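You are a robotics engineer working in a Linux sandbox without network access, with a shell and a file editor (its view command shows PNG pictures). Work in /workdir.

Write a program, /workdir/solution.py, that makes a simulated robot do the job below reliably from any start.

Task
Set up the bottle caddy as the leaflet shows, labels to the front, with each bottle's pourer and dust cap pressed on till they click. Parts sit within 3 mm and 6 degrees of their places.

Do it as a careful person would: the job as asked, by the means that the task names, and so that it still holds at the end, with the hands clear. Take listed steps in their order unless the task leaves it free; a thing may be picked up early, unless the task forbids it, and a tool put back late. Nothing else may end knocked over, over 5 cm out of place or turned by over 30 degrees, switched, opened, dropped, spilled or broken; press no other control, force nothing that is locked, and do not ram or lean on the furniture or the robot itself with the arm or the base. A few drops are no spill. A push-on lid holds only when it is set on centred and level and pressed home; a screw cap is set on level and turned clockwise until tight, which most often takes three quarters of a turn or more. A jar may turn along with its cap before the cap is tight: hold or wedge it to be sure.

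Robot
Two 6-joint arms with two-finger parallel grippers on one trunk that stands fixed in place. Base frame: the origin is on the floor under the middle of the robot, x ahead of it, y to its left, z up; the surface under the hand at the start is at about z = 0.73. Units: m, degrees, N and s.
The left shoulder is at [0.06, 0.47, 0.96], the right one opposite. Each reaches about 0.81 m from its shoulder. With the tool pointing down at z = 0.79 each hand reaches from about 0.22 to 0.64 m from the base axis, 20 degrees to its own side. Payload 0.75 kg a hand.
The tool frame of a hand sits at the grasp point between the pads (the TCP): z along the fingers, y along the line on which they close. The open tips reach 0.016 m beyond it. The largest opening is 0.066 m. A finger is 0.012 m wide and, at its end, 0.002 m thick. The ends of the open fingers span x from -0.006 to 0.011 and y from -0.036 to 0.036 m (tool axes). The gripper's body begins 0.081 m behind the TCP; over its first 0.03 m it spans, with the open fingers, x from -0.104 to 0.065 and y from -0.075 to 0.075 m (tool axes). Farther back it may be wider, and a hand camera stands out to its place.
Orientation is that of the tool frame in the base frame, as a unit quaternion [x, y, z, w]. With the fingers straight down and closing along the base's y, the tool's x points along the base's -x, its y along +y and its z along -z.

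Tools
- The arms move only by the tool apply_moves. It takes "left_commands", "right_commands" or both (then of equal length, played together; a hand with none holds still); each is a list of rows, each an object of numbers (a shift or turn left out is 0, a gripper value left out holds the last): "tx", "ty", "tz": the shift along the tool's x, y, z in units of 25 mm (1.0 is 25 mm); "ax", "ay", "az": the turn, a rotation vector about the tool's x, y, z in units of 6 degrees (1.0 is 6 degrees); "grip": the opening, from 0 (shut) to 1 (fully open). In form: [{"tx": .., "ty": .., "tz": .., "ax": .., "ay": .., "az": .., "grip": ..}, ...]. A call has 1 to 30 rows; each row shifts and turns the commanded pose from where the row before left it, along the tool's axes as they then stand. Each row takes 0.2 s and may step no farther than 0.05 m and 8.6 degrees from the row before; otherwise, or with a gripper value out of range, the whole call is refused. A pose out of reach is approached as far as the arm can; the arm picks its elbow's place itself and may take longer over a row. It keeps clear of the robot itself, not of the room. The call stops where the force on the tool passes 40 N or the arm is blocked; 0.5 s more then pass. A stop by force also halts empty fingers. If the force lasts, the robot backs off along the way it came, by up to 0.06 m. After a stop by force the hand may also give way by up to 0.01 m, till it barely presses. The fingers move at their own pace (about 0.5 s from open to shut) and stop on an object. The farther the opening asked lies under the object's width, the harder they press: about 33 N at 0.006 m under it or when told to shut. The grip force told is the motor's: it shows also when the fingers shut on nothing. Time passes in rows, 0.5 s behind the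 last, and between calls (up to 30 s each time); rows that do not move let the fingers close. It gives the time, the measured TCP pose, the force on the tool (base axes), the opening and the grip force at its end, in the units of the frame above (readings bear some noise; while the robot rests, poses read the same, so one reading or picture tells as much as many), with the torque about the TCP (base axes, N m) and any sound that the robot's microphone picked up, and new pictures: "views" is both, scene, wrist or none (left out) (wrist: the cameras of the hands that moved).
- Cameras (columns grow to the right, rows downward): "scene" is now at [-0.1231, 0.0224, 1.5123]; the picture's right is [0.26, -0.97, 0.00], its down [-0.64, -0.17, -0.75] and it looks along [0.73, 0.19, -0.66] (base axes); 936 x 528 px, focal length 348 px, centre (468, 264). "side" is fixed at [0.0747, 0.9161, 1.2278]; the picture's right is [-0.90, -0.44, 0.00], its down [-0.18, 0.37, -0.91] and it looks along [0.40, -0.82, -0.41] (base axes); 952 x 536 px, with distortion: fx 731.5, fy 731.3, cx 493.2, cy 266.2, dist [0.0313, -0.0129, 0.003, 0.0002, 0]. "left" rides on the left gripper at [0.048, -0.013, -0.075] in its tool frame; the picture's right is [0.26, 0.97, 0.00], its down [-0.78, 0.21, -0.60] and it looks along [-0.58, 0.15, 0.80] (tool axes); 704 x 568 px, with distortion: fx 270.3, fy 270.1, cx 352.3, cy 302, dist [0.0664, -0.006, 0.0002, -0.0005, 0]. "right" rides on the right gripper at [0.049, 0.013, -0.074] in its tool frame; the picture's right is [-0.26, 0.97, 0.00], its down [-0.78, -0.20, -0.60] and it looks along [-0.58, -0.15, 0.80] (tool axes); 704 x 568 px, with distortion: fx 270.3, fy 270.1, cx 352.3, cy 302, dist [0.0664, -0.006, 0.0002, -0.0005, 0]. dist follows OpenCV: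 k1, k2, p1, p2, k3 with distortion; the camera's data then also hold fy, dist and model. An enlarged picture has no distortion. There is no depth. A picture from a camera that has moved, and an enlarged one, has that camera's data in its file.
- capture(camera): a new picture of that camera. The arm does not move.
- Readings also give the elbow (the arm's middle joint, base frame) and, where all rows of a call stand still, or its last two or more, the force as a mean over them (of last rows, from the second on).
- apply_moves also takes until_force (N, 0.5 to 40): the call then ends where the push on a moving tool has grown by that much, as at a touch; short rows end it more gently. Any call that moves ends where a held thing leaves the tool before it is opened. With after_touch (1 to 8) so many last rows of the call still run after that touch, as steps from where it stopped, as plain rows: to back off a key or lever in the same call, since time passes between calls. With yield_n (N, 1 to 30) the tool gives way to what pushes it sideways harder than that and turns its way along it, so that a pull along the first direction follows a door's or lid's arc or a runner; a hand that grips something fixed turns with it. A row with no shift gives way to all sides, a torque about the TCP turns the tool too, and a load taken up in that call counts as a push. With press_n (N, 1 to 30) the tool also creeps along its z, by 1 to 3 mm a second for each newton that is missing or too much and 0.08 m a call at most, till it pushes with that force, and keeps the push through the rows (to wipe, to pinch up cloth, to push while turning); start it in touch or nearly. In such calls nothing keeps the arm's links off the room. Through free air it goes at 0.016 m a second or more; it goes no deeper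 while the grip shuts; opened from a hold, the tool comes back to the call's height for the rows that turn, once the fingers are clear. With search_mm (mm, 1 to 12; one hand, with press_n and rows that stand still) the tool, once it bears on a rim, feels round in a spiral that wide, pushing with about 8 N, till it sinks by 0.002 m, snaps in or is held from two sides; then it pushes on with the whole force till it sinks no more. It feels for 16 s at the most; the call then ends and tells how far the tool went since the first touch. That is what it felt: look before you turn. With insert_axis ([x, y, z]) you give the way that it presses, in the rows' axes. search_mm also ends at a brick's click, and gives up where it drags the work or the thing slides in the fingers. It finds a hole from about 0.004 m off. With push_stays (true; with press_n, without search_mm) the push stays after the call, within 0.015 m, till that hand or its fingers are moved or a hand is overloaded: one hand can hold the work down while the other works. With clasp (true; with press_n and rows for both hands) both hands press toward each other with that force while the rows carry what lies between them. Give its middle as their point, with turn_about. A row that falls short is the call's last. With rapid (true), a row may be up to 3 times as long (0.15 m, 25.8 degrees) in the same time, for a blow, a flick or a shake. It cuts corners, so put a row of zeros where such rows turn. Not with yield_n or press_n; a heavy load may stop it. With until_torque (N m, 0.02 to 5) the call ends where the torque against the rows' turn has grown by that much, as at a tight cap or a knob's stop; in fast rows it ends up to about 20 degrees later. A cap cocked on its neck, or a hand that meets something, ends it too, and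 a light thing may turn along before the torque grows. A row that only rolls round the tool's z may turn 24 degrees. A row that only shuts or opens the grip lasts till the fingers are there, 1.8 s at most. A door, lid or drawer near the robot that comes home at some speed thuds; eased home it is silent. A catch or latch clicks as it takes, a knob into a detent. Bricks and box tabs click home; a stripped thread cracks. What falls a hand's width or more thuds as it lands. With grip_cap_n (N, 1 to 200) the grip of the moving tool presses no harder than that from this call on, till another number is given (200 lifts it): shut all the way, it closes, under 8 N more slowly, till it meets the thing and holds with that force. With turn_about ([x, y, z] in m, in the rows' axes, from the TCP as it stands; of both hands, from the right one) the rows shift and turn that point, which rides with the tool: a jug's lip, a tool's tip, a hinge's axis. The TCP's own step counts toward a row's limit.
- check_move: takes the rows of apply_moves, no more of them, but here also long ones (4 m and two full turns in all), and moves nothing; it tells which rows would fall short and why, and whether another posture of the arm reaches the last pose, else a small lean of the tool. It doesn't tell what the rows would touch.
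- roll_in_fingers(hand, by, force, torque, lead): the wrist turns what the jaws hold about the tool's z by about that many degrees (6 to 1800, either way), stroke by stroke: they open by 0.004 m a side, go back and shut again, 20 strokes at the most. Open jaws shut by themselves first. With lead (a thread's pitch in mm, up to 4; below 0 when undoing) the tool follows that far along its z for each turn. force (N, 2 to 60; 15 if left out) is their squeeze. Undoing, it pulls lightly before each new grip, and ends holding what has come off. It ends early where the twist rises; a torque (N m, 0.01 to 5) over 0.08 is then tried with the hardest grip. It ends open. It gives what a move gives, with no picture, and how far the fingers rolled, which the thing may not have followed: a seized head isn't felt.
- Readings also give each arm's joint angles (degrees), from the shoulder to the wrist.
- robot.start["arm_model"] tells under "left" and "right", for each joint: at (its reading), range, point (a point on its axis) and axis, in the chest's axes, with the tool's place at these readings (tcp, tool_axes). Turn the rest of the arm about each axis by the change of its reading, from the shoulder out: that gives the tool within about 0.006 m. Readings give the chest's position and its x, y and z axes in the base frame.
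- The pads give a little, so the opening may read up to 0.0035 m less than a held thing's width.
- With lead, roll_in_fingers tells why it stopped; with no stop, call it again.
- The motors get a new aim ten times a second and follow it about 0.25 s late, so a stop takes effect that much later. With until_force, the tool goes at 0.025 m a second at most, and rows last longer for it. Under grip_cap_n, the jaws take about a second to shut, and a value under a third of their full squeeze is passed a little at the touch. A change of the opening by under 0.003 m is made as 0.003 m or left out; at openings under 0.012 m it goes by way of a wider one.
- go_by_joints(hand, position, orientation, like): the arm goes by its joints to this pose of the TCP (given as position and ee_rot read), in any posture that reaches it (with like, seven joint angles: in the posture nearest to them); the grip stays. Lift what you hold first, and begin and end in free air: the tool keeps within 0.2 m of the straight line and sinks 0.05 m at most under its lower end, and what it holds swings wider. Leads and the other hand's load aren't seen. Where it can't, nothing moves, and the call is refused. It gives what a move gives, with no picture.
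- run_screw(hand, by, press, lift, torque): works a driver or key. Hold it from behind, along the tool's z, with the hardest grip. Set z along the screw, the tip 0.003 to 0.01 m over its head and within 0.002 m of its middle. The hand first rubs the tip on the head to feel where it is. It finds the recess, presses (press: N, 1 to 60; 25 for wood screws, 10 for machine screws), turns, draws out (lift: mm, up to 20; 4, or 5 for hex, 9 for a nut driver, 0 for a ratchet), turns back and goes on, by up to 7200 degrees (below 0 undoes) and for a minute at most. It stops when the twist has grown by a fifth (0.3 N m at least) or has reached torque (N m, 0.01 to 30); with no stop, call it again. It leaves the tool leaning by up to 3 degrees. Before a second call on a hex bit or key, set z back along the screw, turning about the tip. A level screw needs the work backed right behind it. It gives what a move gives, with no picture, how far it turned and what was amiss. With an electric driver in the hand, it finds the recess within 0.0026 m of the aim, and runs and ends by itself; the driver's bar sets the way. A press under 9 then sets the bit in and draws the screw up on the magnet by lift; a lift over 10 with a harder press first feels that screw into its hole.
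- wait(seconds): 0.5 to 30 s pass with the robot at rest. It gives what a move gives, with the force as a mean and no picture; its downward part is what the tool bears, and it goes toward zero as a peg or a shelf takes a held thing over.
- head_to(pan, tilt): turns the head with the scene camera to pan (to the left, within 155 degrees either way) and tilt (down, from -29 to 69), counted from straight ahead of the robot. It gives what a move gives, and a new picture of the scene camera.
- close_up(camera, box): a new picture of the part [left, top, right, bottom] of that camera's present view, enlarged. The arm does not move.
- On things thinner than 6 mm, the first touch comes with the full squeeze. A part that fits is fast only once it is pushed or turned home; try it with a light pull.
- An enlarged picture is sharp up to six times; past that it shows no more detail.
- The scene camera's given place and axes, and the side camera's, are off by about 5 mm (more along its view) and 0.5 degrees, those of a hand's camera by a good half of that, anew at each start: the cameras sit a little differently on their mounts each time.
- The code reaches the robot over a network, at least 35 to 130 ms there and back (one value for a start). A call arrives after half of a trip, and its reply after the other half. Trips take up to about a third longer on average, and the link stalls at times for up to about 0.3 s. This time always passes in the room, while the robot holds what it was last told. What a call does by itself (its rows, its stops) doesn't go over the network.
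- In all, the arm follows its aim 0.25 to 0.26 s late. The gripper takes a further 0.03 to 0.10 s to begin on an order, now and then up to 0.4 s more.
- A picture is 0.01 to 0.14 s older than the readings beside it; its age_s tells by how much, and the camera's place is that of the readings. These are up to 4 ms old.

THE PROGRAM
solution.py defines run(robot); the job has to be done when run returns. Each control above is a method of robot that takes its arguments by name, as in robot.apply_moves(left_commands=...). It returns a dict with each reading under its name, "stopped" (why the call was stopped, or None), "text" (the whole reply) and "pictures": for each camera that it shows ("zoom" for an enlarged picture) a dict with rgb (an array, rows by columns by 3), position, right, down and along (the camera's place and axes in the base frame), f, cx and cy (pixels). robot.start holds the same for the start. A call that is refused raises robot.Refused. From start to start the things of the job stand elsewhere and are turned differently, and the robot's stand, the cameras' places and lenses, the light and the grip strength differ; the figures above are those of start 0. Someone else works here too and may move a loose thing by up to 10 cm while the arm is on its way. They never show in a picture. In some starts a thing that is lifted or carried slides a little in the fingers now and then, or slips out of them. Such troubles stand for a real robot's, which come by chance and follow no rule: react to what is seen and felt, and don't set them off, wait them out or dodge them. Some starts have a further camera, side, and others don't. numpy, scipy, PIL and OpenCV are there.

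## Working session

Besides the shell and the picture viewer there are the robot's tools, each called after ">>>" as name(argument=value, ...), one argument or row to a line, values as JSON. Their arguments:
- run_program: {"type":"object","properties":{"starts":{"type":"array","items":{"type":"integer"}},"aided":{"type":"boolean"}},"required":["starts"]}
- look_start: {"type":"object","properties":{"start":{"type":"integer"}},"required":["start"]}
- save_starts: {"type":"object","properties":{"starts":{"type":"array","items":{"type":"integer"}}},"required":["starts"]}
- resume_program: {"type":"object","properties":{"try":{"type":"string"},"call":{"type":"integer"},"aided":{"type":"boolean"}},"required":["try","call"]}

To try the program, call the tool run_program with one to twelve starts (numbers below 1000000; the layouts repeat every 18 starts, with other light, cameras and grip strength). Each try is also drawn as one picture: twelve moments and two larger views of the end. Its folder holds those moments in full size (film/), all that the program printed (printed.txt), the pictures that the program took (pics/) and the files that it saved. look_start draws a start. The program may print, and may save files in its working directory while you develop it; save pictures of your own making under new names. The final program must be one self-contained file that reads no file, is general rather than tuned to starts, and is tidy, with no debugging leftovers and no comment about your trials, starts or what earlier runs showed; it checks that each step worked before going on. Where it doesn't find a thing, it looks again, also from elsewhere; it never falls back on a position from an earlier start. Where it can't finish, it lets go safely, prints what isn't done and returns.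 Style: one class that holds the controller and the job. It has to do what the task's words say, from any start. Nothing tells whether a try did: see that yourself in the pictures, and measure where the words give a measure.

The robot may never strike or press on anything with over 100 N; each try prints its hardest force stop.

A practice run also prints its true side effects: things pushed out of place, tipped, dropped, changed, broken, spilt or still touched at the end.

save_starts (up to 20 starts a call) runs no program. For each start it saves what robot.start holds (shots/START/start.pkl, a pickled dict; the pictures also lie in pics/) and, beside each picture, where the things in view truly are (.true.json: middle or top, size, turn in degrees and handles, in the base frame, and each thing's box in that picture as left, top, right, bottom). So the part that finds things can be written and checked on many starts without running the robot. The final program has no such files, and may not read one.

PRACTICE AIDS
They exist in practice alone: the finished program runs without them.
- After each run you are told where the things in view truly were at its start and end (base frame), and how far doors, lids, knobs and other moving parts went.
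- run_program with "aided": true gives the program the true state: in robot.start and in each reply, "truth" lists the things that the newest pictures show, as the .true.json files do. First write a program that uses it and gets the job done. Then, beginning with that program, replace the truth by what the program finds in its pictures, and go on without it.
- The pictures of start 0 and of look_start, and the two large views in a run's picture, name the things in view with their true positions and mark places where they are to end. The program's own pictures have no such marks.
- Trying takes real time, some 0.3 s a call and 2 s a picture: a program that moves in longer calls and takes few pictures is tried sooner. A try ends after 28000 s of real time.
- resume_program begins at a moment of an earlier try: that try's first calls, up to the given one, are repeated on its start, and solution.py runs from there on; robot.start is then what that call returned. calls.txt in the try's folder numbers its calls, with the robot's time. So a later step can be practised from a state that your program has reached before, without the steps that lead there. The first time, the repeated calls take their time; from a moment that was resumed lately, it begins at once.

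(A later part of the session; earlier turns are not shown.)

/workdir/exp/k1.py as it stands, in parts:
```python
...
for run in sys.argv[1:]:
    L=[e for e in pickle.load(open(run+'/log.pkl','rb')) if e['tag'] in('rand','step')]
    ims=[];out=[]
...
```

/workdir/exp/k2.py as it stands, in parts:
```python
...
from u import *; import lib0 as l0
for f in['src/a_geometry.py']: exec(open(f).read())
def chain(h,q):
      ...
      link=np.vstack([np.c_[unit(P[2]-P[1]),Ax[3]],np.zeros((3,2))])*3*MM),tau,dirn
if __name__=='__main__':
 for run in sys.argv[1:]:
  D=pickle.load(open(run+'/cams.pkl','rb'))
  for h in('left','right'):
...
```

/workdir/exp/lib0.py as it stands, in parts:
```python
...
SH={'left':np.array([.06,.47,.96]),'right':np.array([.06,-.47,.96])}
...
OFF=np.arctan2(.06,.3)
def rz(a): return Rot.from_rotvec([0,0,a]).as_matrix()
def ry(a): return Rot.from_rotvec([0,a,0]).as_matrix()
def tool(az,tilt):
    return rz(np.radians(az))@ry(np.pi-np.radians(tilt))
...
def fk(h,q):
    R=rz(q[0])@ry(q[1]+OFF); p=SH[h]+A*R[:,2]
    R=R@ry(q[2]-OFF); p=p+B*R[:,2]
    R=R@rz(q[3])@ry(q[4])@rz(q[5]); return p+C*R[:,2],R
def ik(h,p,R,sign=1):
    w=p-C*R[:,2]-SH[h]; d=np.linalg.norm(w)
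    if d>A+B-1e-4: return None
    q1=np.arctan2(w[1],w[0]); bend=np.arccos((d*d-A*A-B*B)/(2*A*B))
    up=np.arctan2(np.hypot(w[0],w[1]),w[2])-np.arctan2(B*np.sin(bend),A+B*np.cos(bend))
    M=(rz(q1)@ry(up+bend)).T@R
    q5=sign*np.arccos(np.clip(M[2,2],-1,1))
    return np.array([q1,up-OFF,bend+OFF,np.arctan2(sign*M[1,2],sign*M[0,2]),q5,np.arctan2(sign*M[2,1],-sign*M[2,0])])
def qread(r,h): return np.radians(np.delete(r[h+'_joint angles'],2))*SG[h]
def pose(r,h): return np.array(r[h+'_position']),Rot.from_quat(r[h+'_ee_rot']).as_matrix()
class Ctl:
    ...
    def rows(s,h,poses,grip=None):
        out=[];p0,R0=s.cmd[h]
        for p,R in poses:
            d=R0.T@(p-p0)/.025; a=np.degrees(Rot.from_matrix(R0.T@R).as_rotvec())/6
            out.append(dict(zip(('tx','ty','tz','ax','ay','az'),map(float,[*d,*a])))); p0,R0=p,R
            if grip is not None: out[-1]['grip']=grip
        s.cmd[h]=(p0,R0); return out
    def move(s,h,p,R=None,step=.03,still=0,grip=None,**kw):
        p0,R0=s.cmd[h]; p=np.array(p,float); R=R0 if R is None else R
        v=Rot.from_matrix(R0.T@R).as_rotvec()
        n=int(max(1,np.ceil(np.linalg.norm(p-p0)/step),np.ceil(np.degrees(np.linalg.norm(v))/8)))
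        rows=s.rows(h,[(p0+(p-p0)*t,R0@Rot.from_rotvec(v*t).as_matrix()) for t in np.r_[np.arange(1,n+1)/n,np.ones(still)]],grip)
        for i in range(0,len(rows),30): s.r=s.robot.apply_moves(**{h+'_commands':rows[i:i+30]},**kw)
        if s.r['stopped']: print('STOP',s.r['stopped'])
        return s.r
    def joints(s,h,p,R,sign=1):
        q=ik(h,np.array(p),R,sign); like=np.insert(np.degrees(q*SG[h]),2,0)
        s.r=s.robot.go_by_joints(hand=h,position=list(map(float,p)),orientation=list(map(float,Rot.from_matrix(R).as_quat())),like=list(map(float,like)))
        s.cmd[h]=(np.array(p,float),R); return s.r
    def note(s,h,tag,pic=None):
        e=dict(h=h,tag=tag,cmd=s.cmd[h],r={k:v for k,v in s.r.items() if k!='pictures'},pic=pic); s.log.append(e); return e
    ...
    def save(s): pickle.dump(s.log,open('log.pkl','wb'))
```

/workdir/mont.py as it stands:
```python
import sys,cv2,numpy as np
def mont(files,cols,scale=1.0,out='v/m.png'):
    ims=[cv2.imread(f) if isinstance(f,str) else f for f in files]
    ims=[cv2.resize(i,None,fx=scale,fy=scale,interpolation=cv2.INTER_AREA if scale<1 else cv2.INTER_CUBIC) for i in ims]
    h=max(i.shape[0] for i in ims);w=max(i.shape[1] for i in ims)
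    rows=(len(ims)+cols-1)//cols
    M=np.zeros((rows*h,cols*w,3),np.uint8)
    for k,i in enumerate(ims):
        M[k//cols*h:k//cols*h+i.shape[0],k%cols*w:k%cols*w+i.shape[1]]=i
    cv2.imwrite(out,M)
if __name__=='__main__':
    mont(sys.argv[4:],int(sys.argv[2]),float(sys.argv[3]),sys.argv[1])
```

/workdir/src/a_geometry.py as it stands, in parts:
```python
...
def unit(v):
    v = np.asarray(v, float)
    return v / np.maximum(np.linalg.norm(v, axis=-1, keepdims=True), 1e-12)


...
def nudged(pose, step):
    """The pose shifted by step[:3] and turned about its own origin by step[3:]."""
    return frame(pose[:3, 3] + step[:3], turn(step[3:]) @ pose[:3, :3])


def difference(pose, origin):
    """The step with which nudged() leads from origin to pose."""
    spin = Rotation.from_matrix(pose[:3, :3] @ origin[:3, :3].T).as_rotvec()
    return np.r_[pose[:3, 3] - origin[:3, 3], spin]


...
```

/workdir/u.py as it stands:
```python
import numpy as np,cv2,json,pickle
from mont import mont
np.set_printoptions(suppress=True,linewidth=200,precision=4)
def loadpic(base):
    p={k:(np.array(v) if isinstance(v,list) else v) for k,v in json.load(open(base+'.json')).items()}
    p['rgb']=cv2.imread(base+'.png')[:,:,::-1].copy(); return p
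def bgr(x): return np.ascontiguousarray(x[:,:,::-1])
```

```bash
cd /workdir; cat > exp/sfm.py <<'E'
# offline ground truth of wrist camera poses: SIFT bundle adjustment
import sys; sys.path[:0]=['.','exp']
from u import *
exec(open('src/a_geometry.py').read())
import scipy.sparse as sp, scipy.sparse.linalg as spl
def features(p,mask):
    sift=cv2.SIFT_create(contrastThreshold=.02,enable_precise_upscale=True)
    k,d=sift.detectAndCompute(cv2.cvtColor(p['rgb'],cv2.COLOR_RGB2GRAY),mask)
    ok=[i for i,x in enumerate(k) if x.size<9]
    if not ok: return np.zeros((0,2)),np.zeros((0,128),np.float32)
    K=np.array([[p['f'],0,p['cx']-.5],[0,p['fy'],p['cy']-.5],[0,0,1]])
    d=d[ok]; d=np.sqrt(d/d.sum(1,keepdims=True))
    return cv2.undistortPointsIter(np.float32([k[i].pt for i in ok])[:,None],K,np.array(p['dist']),None,None,(3,30,1e-6))[:,0].astype(float),d
def bundle(F,cams,tol=.03):
    cams0=[c.copy() for c in cams]; n=len(F); par={}
    def find(a):
        while par.setdefault(a,a)!=a: par[a]=par[par[a]]; a=par[a]
        return a
    rays=[unit(np.c_[f[0],np.ones(len(f[0]))])@c[:3,:3].T for f,c in zip(F,cams)]
    for i in range(n):
        for j in range(i):
            if min(len(F[i][1]),len(F[j][1]))<5: continue
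            S=2-2*F[i][1]@F[j][1].T; b=S.argmin(1); s2=np.partition(S,1,axis=1)
            a=np.nonzero((s2[:,0]<.4*s2[:,1])&(S.argmin(0)[b]==np.arange(len(b))))[0]; b=b[a]
            t=unit(cams[i][:3,3]-cams[j][:3,3]); nn=unit(np.cross(t,rays[i][a])); ok=abs((nn*rays[j][b]).sum(1))<tol
            if ok.sum()<8: continue
            for x,y in zip(a[ok],b[ok]): par[find((i,x))]=find((j,y))
    tr={}
    for a in list(par): tr.setdefault(find(a),[]).append(a)
    X=[];obs=[]
    for t in tr.values():
        if len(t)<3 or len({i for i,_ in t})<len(t)*.8: continue
        d=np.array([rays[i][k] for i,k in t]); o=np.array([cams[i][:3,3] for i,k in t]); M=np.eye(3)-d[:,:,None]*d[:,None]
        if np.linalg.eigvalsh(M.sum(0))[0]<.004: continue
        x=np.linalg.solve(M.sum(0),np.einsum('nij,nj->i',M,o))
        if (unit(x-o)*d).sum(1).min()<np.cos(tol*1.5): continue
        obs+=[(i,len(X),*F[i][0][k]) for i,k in t]; X.append(x)
    X=np.array(X); obs=np.array(obs); ci,pi=obs[:,0].astype(int),obs[:,1].astype(int); m=len(obs)
    for it in range(25):
        Cm=np.array(cams); R=Cm[ci,:3,:3]; d=X[pi]-Cm[ci,:3,3]; c=np.einsum('nji,nj->ni',R,d); r=(obs[:,2:]-c[:,:2]/c[:,2:])*270
        D=np.zeros((m,2,3)); D[:,0,0]=D[:,1,1]=1/c[:,2]; D[:,:,2]=-c[:,:2]/c[:,2:]**2; D=270*D@R.transpose(0,2,1)
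        Jc=np.concatenate([-D,-np.cross(d[:,None],D)],2); s=max(.4,4*.7**it); w=1/np.sqrt(1+(r**2).sum(1)/s**2)/.4
        J=np.concatenate([Jc,D],2)*w[:,None,None]; cols=np.c_[ci[:,None]*6+np.arange(6),6*n+pi[:,None]*3+np.arange(3)]
        A=sp.csr_matrix((J.ravel(),(np.repeat(np.arange(2*m),9),np.repeat(cols,2,axis=0).ravel())),shape=(2*m,6*n+3*len(X)))
        x0=np.array([difference(a,b) for a,b in zip(cams,cams0)]); sg=np.r_[[.005]*3,[.02]*3]
        pw=(1/sg**2/(1+((x0/sg)**2).sum(1,keepdims=True)*4)).ravel()
        H=(A.T@A+sp.diags(np.r_[pw,np.ones(3*len(X))*10])).tocsr(); g=A.T@(r*w[:,None]).ravel()-np.r_[pw*x0.ravel(),np.zeros(3*len(X))]
        V=H[6*n:,6*n:].tobsr((3,3)); V.data=np.linalg.inv(V.data); Wm=H[:6*n,6*n:]; Y=Wm@V
        Sc=(H[:6*n,:6*n]-Y@Wm.T).toarray(); dc=np.linalg.solve(Sc,g[:6*n]-Y@g[6*n:]); dx=V@(g[6*n:]-Wm.T@dc)
        cams=[nudged(c,dc[6*i:6*i+6]) for i,c in enumerate(cams)]; X=X+dx.reshape(-1,3)
    print(len(X),m,'median px',np.median(np.linalg.norm(r,axis=1)))
    return cams,[H[6*i:6*i+6,6*i:6*i+6].toarray() for i in range(n)],np.bincount(ci,minlength=n),X
if __name__=='__main__':
  for run in sys.argv[1:]:
    L=[e for e in pickle.load(open(run+'/log.pkl','rb')) if e['tag'] in('rand','step')]; D=pickle.load(open(run+'/cams.pkl','rb'))
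    masks={}
    for h in('left','right'):
        g=np.stack([e['pic']['rgb'][...,0].astype(float)-e['pic']['rgb'][...,2] for e in L if e['h']==h and e['tag']=='rand'])
        masks[h]=cv2.erode((cv2.blur(np.percentile(g,90,axis=0),(3,3))>22).astype(np.uint8),np.ones((13,13)))
    cams,info,cnt,X=bundle([features(e['pic'],masks[e['h']]) for e in L],[e['cam'] for e in D])
    for e,c,i,k in zip(D,cams,info,cnt): e.update(cam=c,info=i,q=float(k>40))
    pickle.dump(D,open(run+'/cams2.pkl','wb'))
E
time python3 exp/sfm.py runs/004_start5 runs/004_start23; sed -i 's/cams.pkl/cams2.pkl/; s/ks=\[.off.,.mount.,.base.\]/ks=["off","mount","base6"]/; s/\[.base6.\],//' exp/k2.py; python3 exp/k2.py runs/004_start5 runs/004_start23
```

```text
1740 29483 median px 0.22085984367869266
1837 26115 median px 0.22077368924058596
runs/004_start5 left 36
                                   chi 1.37 [0.36 0.5  0.48 0.04 0.06 0.04]
  grav                             chi 1.38 [0.36 0.48 0.47 0.04 0.06 0.04]
  lash                             chi 1.33 [0.4  0.5  0.43 0.04 0.05 0.03]
  gsign                            chi 1.35 [0.35 0.49 0.48 0.04 0.06 0.03]
  scale                            chi 1.12 [0.29 0.34 0.44 0.04 0.06 0.04]
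  sin                              chi 1.14 [0.23 0.37 0.39 0.04 0.06 0.03]
  sin2                             chi 1.15 [0.24 0.38 0.39 0.04 0.07 0.03]
  link                             chi 1.08 [0.23 0.4  0.4  0.04 0.06 0.03]
  mountR                           chi 1.36 [0.36 0.5  0.48 0.04 0.06 0.04]
  grav gsign                       chi 1.36 [0.35 0.48 0.46 0.04 0.06 0.04]
  grav gsign lash                  chi 1.30 [0.39 0.5  0.42 0.04 0.05 0.03]
  grav gsign scale                 chi 1.10 [0.28 0.34 0.38 0.04 0.06 0.04]
  grav gsign lash scale            chi 1.11 [0.27 0.35 0.35 0.04 0.06 0.04]
      off [-0.07 -0.04  0.06  0.61 -0.81  0.24]
      mount [-0.77  0.7   0.84 -0.52 -0.18 -0.01]
      base6 [-2.21 -1.24  0.02  0.27  0.18 -0.03]
      grav [-0.08 -0.28 -0.09 -0.05]
      gsign [0.03 0.01]
      lash [-0.   -0.01  0.    0.02 -0.01  0.02]
      scale [-0.28 -0.21 -0.31  0.06 -0.22  0.02]
runs/004_start5 right 35
                                   chi 1.13 [0.16 0.27 0.35 0.03 0.03 0.03]
  grav                             chi 0.98 [0.18 0.24 0.3  0.02 0.04 0.03]
  lash                             chi 1.06 [0.16 0.28 0.31 0.03 0.03 0.02]
  gsign                            chi 1.14 [0.15 0.27 0.34 0.03 0.03 0.02]
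  scale                            chi 0.85 [0.23 0.19 0.25 0.01 0.04 0.02]
  sin                              chi 0.85 [0.23 0.2  0.24 0.01 0.03 0.02]
  sin2                             chi 0.88 [0.24 0.21 0.25 0.01 0.03 0.02]
  link                             chi 0.92 [0.24 0.18 0.25 0.03 0.04 0.03]
  mountR                           chi 1.12 [0.16 0.26 0.35 0.03 0.03 0.03]
  grav gsign                       chi 0.95 [0.17 0.24 0.29 0.02 0.04 0.02]
  grav gsign lash                  chi 0.90 [0.21 0.25 0.25 0.01 0.05 0.02]
  grav gsign scale                 chi 0.78 [0.24 0.18 0.25 0.01 0.04 0.02]
  grav gsign lash scale            chi 0.82 [0.23 0.18 0.24 0.01 0.04 0.02]
      off [ 0.64  0.04  0.11 -1.93  0.28 -0.17]
      mount [-0.32  0.04  0.66 -0.9  -0.1  -0.04]
      base6 [ 0.16 -0.16 -0.3   0.11  0.06  0.32]
      grav [ 0.04 -0.32  0.04  0.04]
      gsign [ 0.   -0.08]
      lash [ 0.   -0.   -0.   -0.01 -0.    0.01]
      scale [-0.19 -0.39 -0.27 -0.02 -0.14 -0.02]
runs/004_start23 left 36
                                   chi 1.40 [0.31 0.34 0.62 0.03 0.06 0.04]
  grav                             chi 1.37 [0.3  0.34 0.6  0.03 0.06 0.04]
  lash                             chi 1.34 [0.28 0.34 0.57 0.03 0.07 0.04]
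  gsign                            chi 1.39 [0.3  0.35 0.62 0.03 0.07 0.04]
  scale                            chi 1.23 [0.29 0.34 0.56 0.04 0.05 0.02]
  sin                              chi 1.12 [0.28 0.36 0.56 0.03 0.06 0.03]
  sin2                             chi 1.10 [0.26 0.36 0.55 0.03 0.06 0.03]
  link                             chi 1.15 [0.26 0.38 0.53 0.03 0.06 0.04]
  mountR                           chi 1.40 [0.31 0.35 0.62 0.03 0.06 0.04]
  grav gsign                       chi 1.37 [0.3  0.34 0.6  0.03 0.06 0.04]
  grav gsign lash                  chi 1.31 [0.27 0.33 0.57 0.03 0.06 0.03]
  grav gsign scale                 chi 1.19 [0.29 0.35 0.58 0.03 0.06 0.02]
  grav gsign lash scale            chi 1.11 [0.27 0.36 0.57 0.03 0.06 0.02]
      off [ 0.    0.   -0.07  0.61 -0.78  0.34]
      mount [ 0.22  0.39 -0.42  0.09  0.51  0.04]
      base6 [-2.21 -1.41  0.12  0.3   0.24  0.  ]
      grav [-0.12 -0.12  0.17 -0.05]
      gsign [ 0.   -0.01]
      lash [ 0.01 -0.02 -0.01 -0.01 -0.01  0.02]
      scale [-0.18 -0.16 -0.29  0.12 -0.2   0.03]
runs/004_start23 right 35
                                   chi 0.94 [0.2  0.24 0.29 0.02 0.04 0.02]
  grav                             chi 0.87 [0.19 0.25 0.27 0.02 0.04 0.02]
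  lash                             chi 1.00 [0.2  0.23 0.28 0.02 0.04 0.02]
  gsign                            chi 0.93 [0.21 0.24 0.29 0.02 0.04 0.03]
  scale                            chi 0.83 [0.21 0.18 0.26 0.02 0.04 0.02]
  sin                              chi 0.81 [0.22 0.22 0.27 0.02 0.04 0.02]
  sin2                             chi 0.81 [0.23 0.2  0.29 0.02 0.04 0.02]
  link                             chi 0.93 [0.22 0.2  0.29 0.02 0.04 0.02]
  mountR                           chi 0.94 [0.21 0.24 0.29 0.02 0.04 0.02]
  grav gsign                       chi 0.88 [0.2  0.24 0.28 0.02 0.03 0.02]
  grav gsign lash                  chi 0.89 [0.2  0.27 0.24 0.02 0.04 0.02]
  grav gsign scale                 chi 0.83 [0.22 0.18 0.25 0.02 0.04 0.03]
  grav gsign lash scale            chi 0.83 [0.21 0.18 0.22 0.02 0.04 0.02]
      off [ 0.65  0.09 -0.06 -1.9   0.3  -0.14]
      mount [ 0.57 -0.47  1.24  0.32  0.31  0.04]
      base6 [ 0.39 -0.25 -0.34  0.06  0.22  0.33]
      grav [-0.11 -0.12 -0.01  0.04]
      gsign [ 0.01 -0.06]
      lash [0.   0.02 0.01 0.01 0.   0.01]
      scale [-0.15 -0.12 -0.16 -0.06 -0.06 -0.03]
real	1m9.151s
user	1m51.410s
sys	0m3.858s
```

```bash
cd /workdir; sed -i 's/^A,B,C=.*/A,B,C=0.305853,0.3,0.19974/; s/^OFF=.*/OFF=np.arctan2(.05955,.3)/' exp/lib0.py; cat >> exp/lib0.py <<'E'
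def chain(h,q):
    S=SH[h]; R1=rz(q[0]); R2=R1@ry(q[1]+OFF); E=S+A*R2[:,2]; R3=R2@ry(q[2]-OFF); W=E+B*R3[:,2]
    R4=R3@rz(q[3]); R5=R4@ry(q[4])
    return np.array([S,S,E,W,W,W]),np.array([[0,0,1],R1[:,1],R1[:,1],R3[:,2],R4[:,1],R5[:,2]])
def jac(h,q):
    P,Ax=chain(h,q); return np.vstack([np.cross(Ax,fk(h,q)[0]-P).T,Ax.T])
def qfine(r,h):
    q=qread(r,h); p,R=fk(h,q); p1,R1=pose(r,h); w=1/np.r_[[1e-4]*3,[1e-3]*3]
    J=jac(h,q)*w[:,None]; e=np.r_[p1-p,Rot.from_matrix(R1@R.T).as_rotvec()]*w
    return q+np.linalg.solve(J.T@J+np.eye(6)/6e-4**2,J.T@e)
def jmove(c,qs,**kw):
    c.r=c.robot.apply_moves(**{h+'_commands':c.rows(h,[fk(h,x) for x in qs[h]]) for h in qs},**kw)
    if c.r['stopped']: print('STOP',c.r['stopped'])
E
cat > exp/e2.py <<'E'
def run(robot):
    c=Ctl(robot); rng=np.random.default_rng(1); q={}
    def log(tag):
        for h in SH: c.note(h,tag)['q']=q[h].copy()
    def go(new,n,tag,still=0):
        jmove(c,{h:[q[h]+(new[h]-q[h])*t for t in np.r_[np.arange(1,n+1)/n,np.ones(still)]] for h in SH}); q.update(new); log(tag)
    for h,sg in(('left',1),('right',-1)):
        p=np.array([.6,sg*.2,.96]);R=tool(-sg*27,30); c.joints(h,p,R); q[h]=ik(h,p,R)
    log('init')
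    for j in range(6):
        for d in [1]*16+[-1]*20:
            go({h:q[h]+np.eye(6)[j]*np.radians(d*[.06,.2,.12,.15,.15,.15][j]) for h in SH},1,'j%d'%j)
    for k in range(60):
        new={}
        for h,sg in(('left',1),('right',-1)):
            while True:
                r=rng.uniform(.3,.74);az=-sg*rng.uniform(0,22);p=SH[h]+[r*np.cos(np.radians(az)),r*np.sin(np.radians(az)),rng.uniform(0,.08) if r>.55 or sg>0 else rng.uniform(-.1,.05)]
                R=tool(az+rng.uniform(-30,30),rng.uniform(-20,60))@rz(rng.uniform(-1,1)); x=ik(h,p,R)
                if x is not None and x[2]>.55 and .4<x[4]<2 and abs(x[3])<1.3 and p[0]<.7: new[h]=x;break
        n=int(max(np.abs(new[h]-q[h]).max() for h in SH)/.09)+3
        try: go(new,n,'big')
        except robot.Refused as e:
            print(e)
            for h in SH: c.joints(h,*fk(h,new[h]))
            q.update(new); log('init')
        for m in range(2): go({h:q[h]+np.radians(rng.choice([-1,1],6)*[1,3.5,1.8,1.8,1.8,1.8]) for h in SH},[2,8][m],['fast','slow'][m])
    for h,sg in(('left',1),('right',-1)):
        p=np.array([.68,sg*.47,1.0]);R=tool(0,45); c.joints(h,p,R); q[h]=ik(h,p,R)
    for k in range(6):
        go({h:q[h]*[1,1,1,0,-1,0]+[0,0,0,(k//2)*.3,0,-k*.2] for h in SH},14,'cross')
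        for h in SH: print(c.r['time_s'],np.degrees(q[h]).round(1),np.degrees(qread(c.r,h)))
    c.save()
E
cat exp/lib0.py exp/e2.py > solution.py
```

```text
(no output)
```

>>> run_program(
  starts=[11],
)

```text
start 11: the program ran to its end; ended at 656 s after 416 calls; force stops 0; side effects: none; picture: runs/005_start11/film.png
truly, at the start (base frame, m): bottle caddy middle [0.57, 0.028, 0.748], turned -88.0 degrees; square vermouth bottle middle [0.56, 0.382, 0.794], turned -64.0 degrees; square red bitter bottle middle [0.47, 0.304, 0.794], turned -76.0 degrees; square pimento dram bottle middle [0.587, 0.263, 0.794], turned -67.0 degrees; large thimble measure middle [0.468, 0.127, 0.75], turned -91.0 degrees; small thimble measure middle [0.356, 0.185, 0.745], turned -22.0 degrees; green pourer middle [0.512, -0.201, 0.774], turned -90.0 degrees; green dust cap middle [0.698, -0.239, 0.742], turned -109.0 degrees; red pourer middle [0.572, -0.2, 0.774], turned -90.0 degrees; red dust cap middle [0.632, -0.237, 0.742], turned -56.0 degrees; yellow pourer middle [0.452, -0.201, 0.774], turned -90.0 degrees; yellow dust cap middle [0.486, -0.142, 0.742], turned -66.0 degrees; pourer holder middle [0.512, -0.201, 0.742], turned -90.0 degrees; leaflet middle [0.812, 0.131, 0.863], turned -88.0 degrees; kumquat middle [0.445, 0.52, 0.751], turned -90.0 degrees
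truly, at the end (base frame, m): bottle caddy middle [0.57, 0.028, 0.748], turned -88.0 degrees; square vermouth bottle middle [0.56, 0.382, 0.794], turned -64.0 degrees; square red bitter bottle middle [0.47, 0.304, 0.794], turned -76.0 degrees; square pimento dram bottle middle [0.587, 0.263, 0.794], turned -67.0 degrees; large thimble measure middle [0.468, 0.127, 0.75], turned -91.0 degrees; small thimble measure middle [0.356, 0.185, 0.745], turned -22.0 degrees; green pourer middle [0.512, -0.201, 0.774], turned -90.0 degrees; green dust cap middle [0.698, -0.239, 0.742], turned -109.0 degrees; red pourer middle [0.572, -0.2, 0.774], turned -90.0 degrees; red dust cap middle [0.632, -0.237, 0.742], turned -56.0 degrees; yellow pourer middle [0.452, -0.201, 0.774], turned -90.0 degrees; yellow dust cap middle [0.486, -0.142, 0.742], turned -66.0 degrees; copper tin middle [0.56, 0.638, 0.778], turned -90.0 degrees; black spill tray middle [0.56, 0.525, 0.736], turned -90.0 degrees; kumquat middle [0.445, 0.52, 0.751], turned -90.0 degrees; cherry pick middle [0.445, 0.589, 0.753], turned -90.0 degrees
truly, parts that move: green mailer left inner wall turns from 90 (shut) to 0 (open) degrees: 0 at the start, 0 to 0 on the way, 0 at the end; green mailer left wall top turns from 90 (shut) to 0 (open) degrees: 0 at the start, 0 to 0 on the way, 0 at the end; green mailer left back ear turns from 90 (shut) to 0 (open) degrees: 0 at the start, 0 to 0 on the way, 0 at the end; green mailer left outer wall turns from 90 (shut) to 0 (open) degrees: -0 at the start, -0 to -0 on the way, -0 at the end; green mailer left lid wing turns from 90 (shut) to 0 (open) degrees: 0 at the start, 0 to 0 on the way, 0 at the end
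the rows must be a list of 1 to 30 entries
the rows must be a list of 1 to 30 entries
the rows must be a list of 1 to 30 entries
the rows must be a list of 1 to 30 entries
the rows must be a list of 1 to 30 entries
638.7 [  0.   26.1  75.9   0.  -33.    0. ] [ -0.   26.5  76.3  -0.  -32.    0.1]
638.7 [  0.   26.1  75.9   0.  -33.    0. ] [  0.1  28.6  76.3   0.1 -32.4  -0.2]
642.1 [  0.   26.1  75.9   0.   33.  -11.5] [ -0.   26.5  76.5   0.3  32.7 -11.7]
642.1 [  0.   26.1  75.9   0.   33.  -11.5] [  0.1  28.2  76.8   0.2  32.5 -11.7]
645.6 [  0.   26.1  75.9  17.2 -33.  -22.9] [  0.1  26.5  76.5  17.5 -32.1 -23.4]
645.6 [  0.   26.1  75.9  17.2 -33.  -22.9] [  0.1  28.2  76.6  17.1 -32.4 -22.8]
649.0 [  0.   26.1  75.9  17.2  33.  -34.4] [ -0.1  26.5  76.7  17.3  33.  -34.1]
649.0 [  0.   26.1  75.9  17.2  33.  -34.4] [  0.1  28.2  76.6  17.2  32.4 -34.3]
652.4 [  0.   26.1  75.9  34.4 -33.  -45.8] [ -0.   26.6  76.5  34.9 -32.3 -46.2]
652.4 [  0.   26.1  75.9  34.4 -33.  -45.8] [  0.1  28.2  76.8  35.  -32.7 -46.2]
655.9 [  0.   26.1  75.9  34.4  33.  -57.3] [ -0.   26.6  76.8  34.1  32.4 -56.9]
655.9 [  0.   26.1  75.9  34.4  33.  -57.3] [  0.   28.1  76.9  34.4  32.6 -57.8]
```

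```bash
cd /workdir; cat > exp/k3.py <<'E'
import sys; sys.path[:0]=['.','exp']
from u import *; from lib0 import *
L=pickle.load(open('runs/005_start11/log.pkl','rb'))
for h in ['left']:
  for j in range(6):
    E=[e for e in L if e['h']==h and e['tag']=='j%d'%j]
    Q=np.degrees([qfine(e['r'],h) for e in E]); Qc=np.degrees([e['q'] for e in E])
    print(h,j,'q  ',' '.join('%d'%x for x in (Q[:,j]-Q[0,j])*100)); print('     lag',' '.join('%d'%x for x in (Q-Qc)[:,j]*100)); print('     others range',np.ptp(Q,axis=0).round(2))
def gfe(h,q):
    P,Ax=chain(h,q); p,R=fk(h,q); g=np.array([0,0,-1.])
    v=[(1,P[2]-P[1]),(2,P[3]-P[2]),(5,R[:,2]*.1),(5,R[:,0]*.1)]
    return np.array([[Ax[j]@np.cross(x,g) if k>=j else 0 for k,x in v] for j in range(6)])
for tag in('big','fast','slow'):
  rows=[]
  for h in SH:
    E=[e for e in L if e['h']==h]
    for a,e in zip(E,E[1:]):
        if e['tag']==tag:
            q=qfine(e['r'],h); rows.append((np.degrees(q-e['q']),np.degrees(q-qfine(a['r'],h)),gfe(h,q),jac(h,q).T@np.r_[e['r'][h+'_force'],e['r'][h+'_moment']]))
  print(tag)
  for j in range(6):
    R=[r for r in rows if abs(r[1][j])>.4]; y=np.array([r[0][j] for r in R]); s=np.sign([r[1][j] for r in R]); G=np.array([r[2][j] for r in R]); tau=np.array([r[3][j] for r in R])
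    X=np.c_[G,tau,np.ones(len(y))]; t0=np.linalg.lstsq(X,y,rcond=1e-6)[0]; r0=(y-X@t0).std()
    g=G@t0[:4]
    X=np.c_[G,s,s*abs(g),np.ones(len(y))]; t=np.linalg.lstsq(X,y,rcond=1e-6)[0]; r=y-X@t
    print(j,len(y),'tau fit',t0.round(3),'%.3f'%r0,'| dir fit',t.round(3),'+%.3f -%.3f'%(r[s>0].std(),r[s<0].std()))
E
python3 exp/k3.py
```

```text
left 0 q   0 0 16 16 16 23 36 38 53 57 57 59 60 69 75 75 75 75 75 75 65 65 66 66 66 68 59 43 43 37 29 21 20 18 -4 -6
     lag -18 -24 -13 -19 -25 -24 -17 -21 -12 -14 -20 -24 -29 -26 -26 -32 -26 -20 -14 -8 -12 -6 0 5 12 20 17 7 13 13 11 9 14 18 1 5
     others range [0.82 0.33 0.64 0.52 0.34 0.64]
left 1 q   0 5 14 33 90 89 89 111 112 166 166 185 237 239 246 262 262 266 264 264 264 264 263 268 268 261 262 261 261 261 260 199 197 198 195 154
     lag 45 30 19 18 55 34 14 16 -2 31 11 10 43 24 11 7 27 51 69 89 109 129 148 173 193 206 227 246 266 286 305 264 282 303 320 299
     others range [0.14 2.69 0.81 0.51 0.98 0.32]
left 2 q   0 27 28 57 56 56 80 89 95 92 113 121 130 159 161 160 160 161 161 149 146 148 147 145 111 111 75 75 76 72 71 71 36 36 36 1
     lag -14 1 -9 7 -5 -17 -5 -8 -14 -30 -20 -24 -27 -10 -20 -33 -21 -8 3 3 12 26 37 47 25 37 13 25 38 46 57 69 46 58 70 47
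     others range [0.06 0.24 1.61 0.23 0.6  0.34]
left 3 q   0 -1 44 44 44 78 78 124 124 124 167 167 206 213 213 265 265 266 260 197 188 188 168 146 127 104 104 87 87 38 37 37 6 6 5 5
     lag -19 -36 -4 -19 -34 -15 -30 0 -14 -29 -1 -16 7 0 -15 21 36 51 61 13 19 34 29 22 18 10 25 23 38 3 18 33 17 32 46 61
     others range [0.19 0.16 0.24 2.68 0.5  0.5 ]
left 4 q   0 0 -30 -31 8 8 8 12 17 99 99 99 99 161 160 160 160 160 171 111 111 112 112 89 89 4 1 1 0 10 -49 -49 -49 -49 -97 -97
     lag 62 47 2 -13 11 -3 -18 -29 -39 27 12 -2 -17 28 12 -2 12 27 54 8 24 40 55 47 62 -7 3 18 33 58 13 28 43 58 24 39
     others range [0.11 0.16 0.64 0.24 2.7  0.28]
left 5 q   0 0 0 61 61 63 63 129 129 129 131 181 180 180 241 241 241 241 180 183 183 149 151 151 129 129 119 119 81 32 1 1 1 1 1 -19
     lag 5 -9 -24 21 6 -6 -21 29 14 0 -13 21 5 -9 36 21 36 51 5 23 38 19 36 51 44 59 64 79 56 22 6 21 36 51 66 60
     others range [0.04 0.04 0.33 0.51 0.53 2.62]
big
0 106 tau fit [ 0.    -0.    -0.     0.     0.047 -0.008] 0.253 | dir fit [ 0.     0.    -0.     0.    -0.188  0.     0.004] +0.190 -0.150
1 105 tau fit [-3.102 -3.826  0.615 -7.88  -0.166  2.195] 0.833 | dir fit [ 3.25   1.006  0.689 -0.319 -0.714 -0.364  0.436] +0.209 -0.158
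2 109 tau fit [ 0.     2.81   0.657 -0.042  0.103 -0.467] 0.302 | dir fit [ 0.     3.563  1.696 -1.019 -0.249 -0.282 -0.735] +0.244 -0.329
3 106 tau fit [ 0.     0.    11.72  -0.79  -0.164 -0.006] 0.257 | dir fit [ 0.    -0.     4.304 -0.748 -0.077 -0.464 -0.015] +0.215 -0.261
4 109 tau fit [ 0.     0.     8.287  1.475 -0.023 -0.004] 0.312 | dir fit [ 0.     0.     3.928  0.257 -0.293  0.197 -0.023] +0.230 -0.234
5 110 tau fit [0.    0.    0.    6.099 1.398 0.046] 0.424 | dir fit [ 0.    -0.     0.     2.544 -0.286  0.046  0.049] +0.358 -0.309
fast
0 115 tau fit [0.    0.    0.    0.    0.169 0.028] 0.237 | dir fit [ 0.     0.     0.     0.    -0.182  0.     0.015] +0.179 -0.187
1 120 tau fit [ 1.993 14.312  3.784 -1.515  0.192 -3.482] 1.044 | dir fit [ 3.035  2.616  1.071 -0.41   0.857 -0.439 -0.016] +0.241 -0.291
2 116 tau fit [ 0.     4.941  1.904 -1.512  0.114 -1.181] 0.375 | dir fit [ 0.     2.6    0.476 -0.684 -0.216 -0.143 -0.424] +0.402 -0.391
3 120 tau fit [ 0.    -0.     3.733 -0.801  0.153 -0.043] 0.308 | dir fit [ 0.    -0.     4.374 -1.127 -0.179  0.253 -0.049] +0.214 -0.304
4 120 tau fit [ 0.     0.     5.28  -1.256 -0.01  -0.125] 0.347 | dir fit [ 0.    -0.     4.373 -0.235 -0.248  0.119 -0.014] +0.252 -0.290
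5 120 tau fit [ 0.     0.    -0.    -0.035  1.561  0.065] 0.362 | dir fit [ 0.     0.    -0.    -1.097 -0.212 -7.578  0.086] +0.288 -0.325
slow
0 113 tau fit [0.    0.    0.    0.    0.167 0.008] 0.209 | dir fit [ 0.     0.     0.     0.    -0.179  0.     0.023] +0.160 -0.130
1 120 tau fit [ 0.691 17.289 -1.894 -0.048  0.255 -3.808] 0.872 | dir fit [ 3.805  0.877  1.774 -0.847  0.717 -0.364  0.317] +0.214 -0.201
2 117 tau fit [ 0.     4.508  0.812  0.553  0.103 -0.857] 0.311 | dir fit [ 0.     1.93   1.19   0.542 -0.795  0.328 -0.141] +0.278 -0.282
3 120 tau fit [ 0.    -0.     3.321 -0.912  0.282 -0.04 ] 0.293 | dir fit [ 0.     0.     3.115 -1.086 -0.216  0.793 -0.049] +0.248 -0.252
4 120 tau fit [ 0.    -0.     3.121 -0.421  0.016 -0.006] 0.271 | dir fit [ 0.    -0.     2.962 -0.595 -0.191  0.278 -0.018] +0.214 -0.225
5 120 tau fit [ 0.     0.    -0.     0.855  1.727  0.073] 0.311 | dir fit [ 0.    -0.    -0.     0.089 -0.184  0.229  0.063] +0.290 -0.250
```

```bash
cd /workdir; python3 - <<'E'
import sys; sys.path[:0]=['.','exp']
from u import *; from lib0 import *
L=pickle.load(open('runs/005_start11/log.pkl','rb'))
h='left'
for tag,n in(('j0',14),('j4',24)):
  for e in [e for e in L if e['h']==h and e['tag']==tag][:n]:
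    q=qread(e['r'],h); p,R=fk(h,q); p1,R1=pose(e['r'],h)
    print(np.degrees(q),np.degrees(q-e['q']).round(1),((p1-p)*1000).round(1),np.degrees(Rot.from_matrix(R1@R.T).as_rotvec()).round(1),(jac(h,q).T@np.r_[e['r'][h+'_force'],e['r'][h+'_moment']]).round(2))
for e in [e for e in L if e['h']==h and e['tag']=='slow'][::4]:
    q=qread(e['r'],h);print(np.degrees(q),np.degrees(q-e['q']).round(1),(jac(h,q).T@np.r_[e['r'][h+'_force'],e['r'][h+'_moment']]).round(2))
E
```

```text
[-26.6  32.   68.9  -0.2  50.7   0.4] [-0.2  0.3  0.8  0.1  0.5 -0.3] [ 0.2 -0.2 -0.1] [-0.1 -0.   0. ] [-0.17  0.71  4.42 -0.08  3.37 -0.04]
[-26.6  32.   68.9  -0.2  50.7   0.4] [-0.2  0.3  0.8  0.1  0.5 -0.3] [ 0.2 -0.2 -0.1] [-0.1 -0.   0. ] [ 0.19  0.87  4.41  0.02  3.33 -0.03]
[-26.4  32.   68.9  -0.2  50.7   0.5] [-0.1  0.3  0.8  0.1  0.5 -0.2] [ 0.  -0.5 -0.3] [-0.1 -0.  -0. ] [-0.54  0.84  3.65 -0.09  2.73  0.03]
[-26.4  32.   68.9  -0.2  50.7   0.5] [-0.2  0.3  0.8  0.1  0.5 -0.2] [ 0.  -0.5 -0.3] [-0.1 -0.  -0. ] [-0.26  0.7   3.53 -0.06  2.67 -0.01]
[-26.4  32.   68.9  -0.2  50.7   0.5] [-0.2  0.3  0.8  0.1  0.5 -0.2] [ 0.  -0.5 -0.3] [-0.1 -0.  -0. ] [-0.4   0.61  3.66 -0.06  2.82  0.02]
[-26.4  32.   68.8  -0.2  50.7   0.6] [-0.3  0.3  0.7  0.1  0.5 -0.1] [-0.   0.4 -0.8] [ 0.  -0.   0.2] [-0.18  1.92  5.79  0.06  3.94  0.04]
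[-26.2  32.1  68.8  -0.3  50.7   0.7] [-0.1  0.4  0.7  0.   0.5  0. ] [-0.  -0.5 -0.3] [ 0.  -0.   0.1] [-0.87  1.28  4.99 -0.14  3.59  0.03]
[-26.2  32.2  68.6  -0.3  50.7   0.8] [-0.2  0.5  0.5  0.   0.5  0.1] [-0.  -0.3 -0.1] [ 0.  -0.   0.1] [-0.39  1.01  4.16  0.02  2.94  0.06]
[-26.1  32.3  68.4  -0.4  50.7   0.9] [-0.2  0.6  0.3 -0.1  0.5  0.2] [0.  0.4 0.3] [-0.  -0.1  0.1] [-0.57  1.76  5.47 -0.05  3.56  0.04]
[-26.   32.3  68.4  -0.4  50.7   1. ] [-0.1  0.6  0.3 -0.1  0.5  0.3] [-0.  -0.4  0.6] [-0.1 -0.1  0.1] [-0.65  1.92  5.74 -0.06  3.67  0.03]
[-26.   32.3  68.3  -0.1  50.7   0.5] [-0.2  0.6  0.2  0.2  0.5 -0.2] [ 0.1 -0.3 -0.1] [ 0.  -0.1 -0. ] [-0.35 -0.17  1.66 -0.16  1.31 -0.02]
[-26.   32.3  68.3  -0.1  50.7   0.5] [-0.2  0.6  0.2  0.2  0.5 -0.2] [ 0.2 -0.1 -0.1] [ 0.  -0.1 -0. ] [-0.36  0.22  2.22 -0.09  1.58  0.01]
[-26.   32.3  68.3  -0.1  50.7   0.5] [-0.3  0.6  0.2  0.2  0.5 -0.2] [ 0.2 -0.  -0.1] [ 0.  -0.1 -0. ] [-0.51  0.23  2.42 -0.16  1.74 -0.03]
[-25.9  32.3  68.3  -0.1  50.7   0.5] [-0.3  0.6  0.2  0.2  0.5 -0.2] [ 0.2 -0.   0.1] [-0.  -0.2 -0. ] [-0.64  1.34  4.17 -0.17  2.63 -0.01]
[-26.8  33.5  67.8  -0.9  51.    0.6] [-0.1  2.6  0.2  0.   0.6 -0.1] [ 0.   0.1 -0.4] [-0.  -0.1  0.1] [-0.44  3.53  1.91 -0.01  0.2   0.04]
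[-26.8  33.5  67.8  -1.   51.    0.7] [-0.1  2.6  0.2 -0.1  0.5  0. ] [ 0.2  0.5 -0.4] [ 0.  -0.1  0.2] [-0.06  1.16 -2.56  0.07 -2.15  0.05]
[-26.8  33.5  68.   -1.   50.7   0.7] [-0.1  2.6  0.4 -0.1  0.   0. ] [0.4 0.4 0.2] [ 0.1 -0.1  0.2] [ 0.38 -0.1  -5.16  0.09 -3.74 -0.01]
[-26.8  33.5  68.1  -0.9  50.7   0.7] [-0.1  2.6  0.5  0.  -0.1  0. ] [0.5 0.3 0.9] [-0.1 -0.1  0.2] [ 0.35 -0.49 -5.58 -0.03 -4.1  -0.04]
[-26.8  33.5  68.1  -0.9  51.1   0.7] [-0.1  2.6  0.5  0.   0.1  0. ] [ 0.4 -0.2  0.7] [-0.1 -0.   0.1] [-0.66  2.13 -0.57 -0.07 -1.37  0.07]
[-26.8  33.5  68.1  -1.   51.1   0.7] [-0.1  2.6  0.5 -0.1 -0.   0. ] [0.5 0.2 0.7] [-0.  -0.1  0. ] [-0.02  2.31 -1.13  0.07 -1.76  0.04]
[-26.8  33.5  68.1  -1.   51.1   0.7] [-0.1  2.6  0.5 -0.1 -0.2  0. ] [0.5 0.2 0.7] [-0.  -0.1  0. ] [ 0.08  2.16 -1.42  0.07 -1.91  0.01]
[-26.8  33.4  68.3  -1.   51.1   0.7] [-0.1  2.5  0.7 -0.1 -0.3  0. ] [ 0.1  0.4 -0.1] [0.1 0.  0.1] [ 0.04 -0.64 -5.81  0.08 -4.04  0.06]
[-26.8  33.4  68.4  -0.9  51.2   0.7] [-0.1  2.5  0.8  0.  -0.4  0. ] [0.6 0.2 0.6] [ 0.  -0.1  0.1] [ 0.39  2.17 -0.49 -0.01 -1.34 -0.07]
[-26.8  33.4  68.1  -0.9  52.    0.7] [-0.1  2.5  0.5  0.   0.3  0. ] [0.4 0.3 0.2] [-0.1 -0.   0.1] [0.2  4.92 3.9  0.19 1.11 0.07]
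[-26.8  33.4  68.1  -0.9  52.    0.7] [-0.1  2.5  0.5  0.   0.1  0. ] [0.4 0.3 0.3] [-0.1 -0.   0.1] [0.31 4.48 3.77 0.2  1.14 0.05]
[-26.8  33.4  68.1  -0.9  52.    0.7] [-0.1  2.5  0.5  0.  -0.   0. ] [0.4 0.3 0.3] [-0.1 -0.   0.1] [0.06 3.45 1.93 0.12 0.23 0.04]
[-26.8  33.4  68.1  -0.9  52.    0.7] [-0.1  2.5  0.5  0.  -0.2  0. ] [0.4 0.3 0.3] [-0.1 -0.   0.1] [-0.61  2.72  1.41 -0.1   0.08  0.02]
[-26.8  33.4  68.   -1.   52.6   0.7] [-0.1  2.5  0.4 -0.1  0.3  0. ] [0.3 0.2 0.1] [0.  0.  0.1] [-0.07  3.8   2.53  0.09  0.48  0.05]
[-26.8  33.4  68.   -1.   52.6   0.7] [-0.1  2.5  0.4 -0.1  0.1  0. ] [0.3 0.1 0.1] [-0.1  0.   0.1] [-0.49  1.19 -1.53 -0.05 -1.52  0.02]
[-26.7  33.4  68.   -1.   52.6   0.7] [ 0.   2.5  0.4 -0.1 -0.   0. ] [-0.1 -0.6  0.1] [-0.1  0.  -0. ] [-0.33  2.02  0.59  0.   -0.12  0.04]
[-26.7  33.4  68.   -1.   52.6   0.7] [ 0.   2.5  0.4 -0.1  0.1  0. ] [-0.1 -0.6  0.1] [-0.1  0.  -0. ] [-0.63  2.09  0.34 -0.06 -0.35  0.05]
[-26.7  33.4  68.   -1.   52.6   0.8] [ 0.   2.5  0.4 -0.1  0.3  0.1] [ 0.  -0.4  0.1] [-0.1  0.1  0.1] [-1.04  2.89  1.92 -0.16  0.46  0.05]
[-26.7  33.4  67.8  -1.   52.7   0.8] [ 0.   2.5  0.2 -0.1  0.5  0.1] [-0.  0.  0.] [-0.1  0.1  0.1] [-0.25  3.68  3.44  0.03  1.18  0.04]
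[-26.7  33.4  67.7  -1.   52.1   0.8] [ 0.   2.5  0.1 -0.1  0.1  0.1] [-0.1 -0.1 -0.3] [-0.   0.   0.1] [-0.26  0.98 -1.58 -0.13 -1.64 -0.04]
[-26.7  33.4  67.7  -1.   52.1   0.8] [ 0.   2.5  0.1 -0.1  0.2  0.1] [-0.1  0.  -0.3] [0.1 0.  0.1] [-0.07  1.52 -0.67 -0.13 -1.25 -0.05]
[-26.7  33.4  67.7  -0.9  52.1   0.8] [0.  2.5 0.1 0.  0.4 0.1] [-0.2 -0.  -0.4] [-0.   0.   0.1] [ 0.17 -0.03 -3.77 -0.06 -2.78 -0.08]
[-26.7  33.4  67.7  -0.9  52.1   0.8] [0.  2.5 0.1 0.  0.5 0.1] [-0.1  0.2 -0.3] [-0.   0.   0.1] [ 0.38  0.89 -2.11  0.05 -1.77 -0.03]
[-26.7  33.4  67.7  -1.1  51.9   0.8] [ 0.   2.5  0.1 -0.2  0.5  0.1] [-0.   0.1 -0.3] [-0.  -0.1  0. ] [-0.3   0.58 -2.33  0.   -1.8   0.05]
[-19.9  32.5  60.6   2.1  80.2 -33. ] [-0.1  0.3  0.5 -0.2  0.4  0.2] [-0.25  1.04  4.42 -0.3   3.73 -0.06]
[-20.   21.6  82.2  11.4  62.2 -58.6] [-0.1  2.1  1.2 -0.3 -0.2 -0.3] [-0.05  2.83  1.21 -0.22 -0.14 -0.04]
[-13.6  -1.3  94.4  -3.9  65.6   9.3] [ 0.5  1.9  0.8 -0.3  0.5  0.6] [ 0.06  2.66  1.76  0.1   0.36 -0.01]
[-10.   10.   85.7   2.5  79.6   8.8] [ 0.3 -0.   1.2 -0.3 -0.3  0.5] [0.42 0.97 4.29 0.02 2.42 0.04]
[-18.4   1.8 105.2   1.2  67.1 -41.5] [ 0.4  1.9 -0.  -0.2  0.7  0.6] [ 0.31  0.22 -4.05  0.09 -2.64 -0.02]
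[-20.6  12.1  76.1   7.8  77.9  -3.7] [-0.   2.5  0.5 -0.   0.1  0.2] [-0.34  3.61  2.69 -0.28  0.1   0.04]
[ -5.2  23.8  64.9   9.5  78.4 -79.9] [ 0.1  2.5  1.  -0.4 -0.2 -0.4] [-0.2   3.73  1.84 -0.36 -0.38 -0.03]
[-16.9  18.   95.8  -1.2  55.1 -13.2] [ 0.1  0.2  0.1 -0.3  0.1  0.4] [-0.17 -1.86 -1.4   0.01 -0.03  0.01]
[ -5.5  -2.1 105.3   0.6  82.1 -15. ] [-0.2  1.8 -0.   0.3 -0.1 -0.3] [-0.06 -0.39 -4.6   0.11 -3.19  0.01]
[-18.6  27.6  70.7   7.5  66.2  35.4] [ 0.1  2.4  0.4  0.3 -0.3  0.1] [-0.41 -0.78 -5.62  0.21 -4.44  0.02]
[-5.8 15.8 95.5 -8.5 58.3 45. ] [-0.2  0.1 -0.   0.4  0.4  0. ] [-0.13 -2.01 -1.8  -0.1  -0.16  0.04]
[-15.7   5.7  98.6  -3.3  72.4  35.1] [-0.   2.2  0.6  0.3  0.4 -0.1] [-0.07  2.67  1.93  0.14  0.11  0.02]
[-3.3 14.9 77.2  1.5 76.5 35.9] [-0.2  0.1  1.1  0.1  0.1  0.5] [-0.07  1.23  5.06 -0.19  3.69 -0.01]
[-7.7  4.3 99.7  4.1 73.1 64.2] [-0.3  2.   1.3  0.2 -0.2 -0.4] [-0.26  2.89  1.86 -0.13  0.09  0.05]
[-11.5  14.1  87.4  -0.5  73.3 -24.4] [0.2 2.5 0.4 0.4 0.5 0.1] [-0.11  3.49  2.42  0.06  0.27  0.02]
```

```bash
cd /workdir; cat > exp/e3.py <<'E'
def run(robot):
    c=Ctl(robot); h='right'
    def show(tag,out):
        out=np.array(out); print(tag)
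        for n,col in zip(['x','y','z','q1','q2','q3','q4','q5','q6'],(out-out[0]).T):
            if abs(col).max()>.15: print('  ',n,' '.join('%d'%round(v*10) for v in col))
    def rd(): return np.r_[pose(c.r,h)[0]*1000,np.degrees(qread(c.r,h))]
    for tag,d,w,n in [('y .25mm',[0,.25,0],[0,0,0],30),('x .25mm',[.25,0,0],[0,0,0],30),('z -.25',[0,0,-.25],[0,0,0],30),('roll .1',[0,0,0],[0,0,.1],30),('pitch .1',[0,0,0],[0,.1,0],30),('roll .35',[0,0,0],[0,0,.35],20),('y 1mm',[0,1,0],[0,0,0],20)]:
        p=np.array([.65,-.47,.96]);R=tool(0,20); c.joints(h,p-[.03,0,-.03],R); c.joints(h,p,R); c.move(h,p,R,still=2); out=[rd()]
        for i in range(n):
            p=p+np.array(d)*.001; R=R@Rot.from_rotvec(np.radians(w)).as_matrix(); c.move(h,p,R); out.append(rd())
        show(tag,out)
    for j,st in[(4,.1),(4,.3),(3,.2),(2,.1),(1,.1),(0,.05)]:
        p=np.array([.65,-.47,.96]);R=tool(0,20); c.joints(h,p-[.03,0,-.03],R); c.joints(h,p,R); c.move(h,p,R,still=2); out=[rd()]; q=ik(h,p,R)
        for i in range(25):
            q[j]+=np.radians(st); jmove(c,{h:[q,q]}); out.append(rd())
        show('joint %d %.2f'%(j+1,st),out)
E
cat exp/lib0.py exp/e3.py > solution.py
```

```text
(no output)
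```

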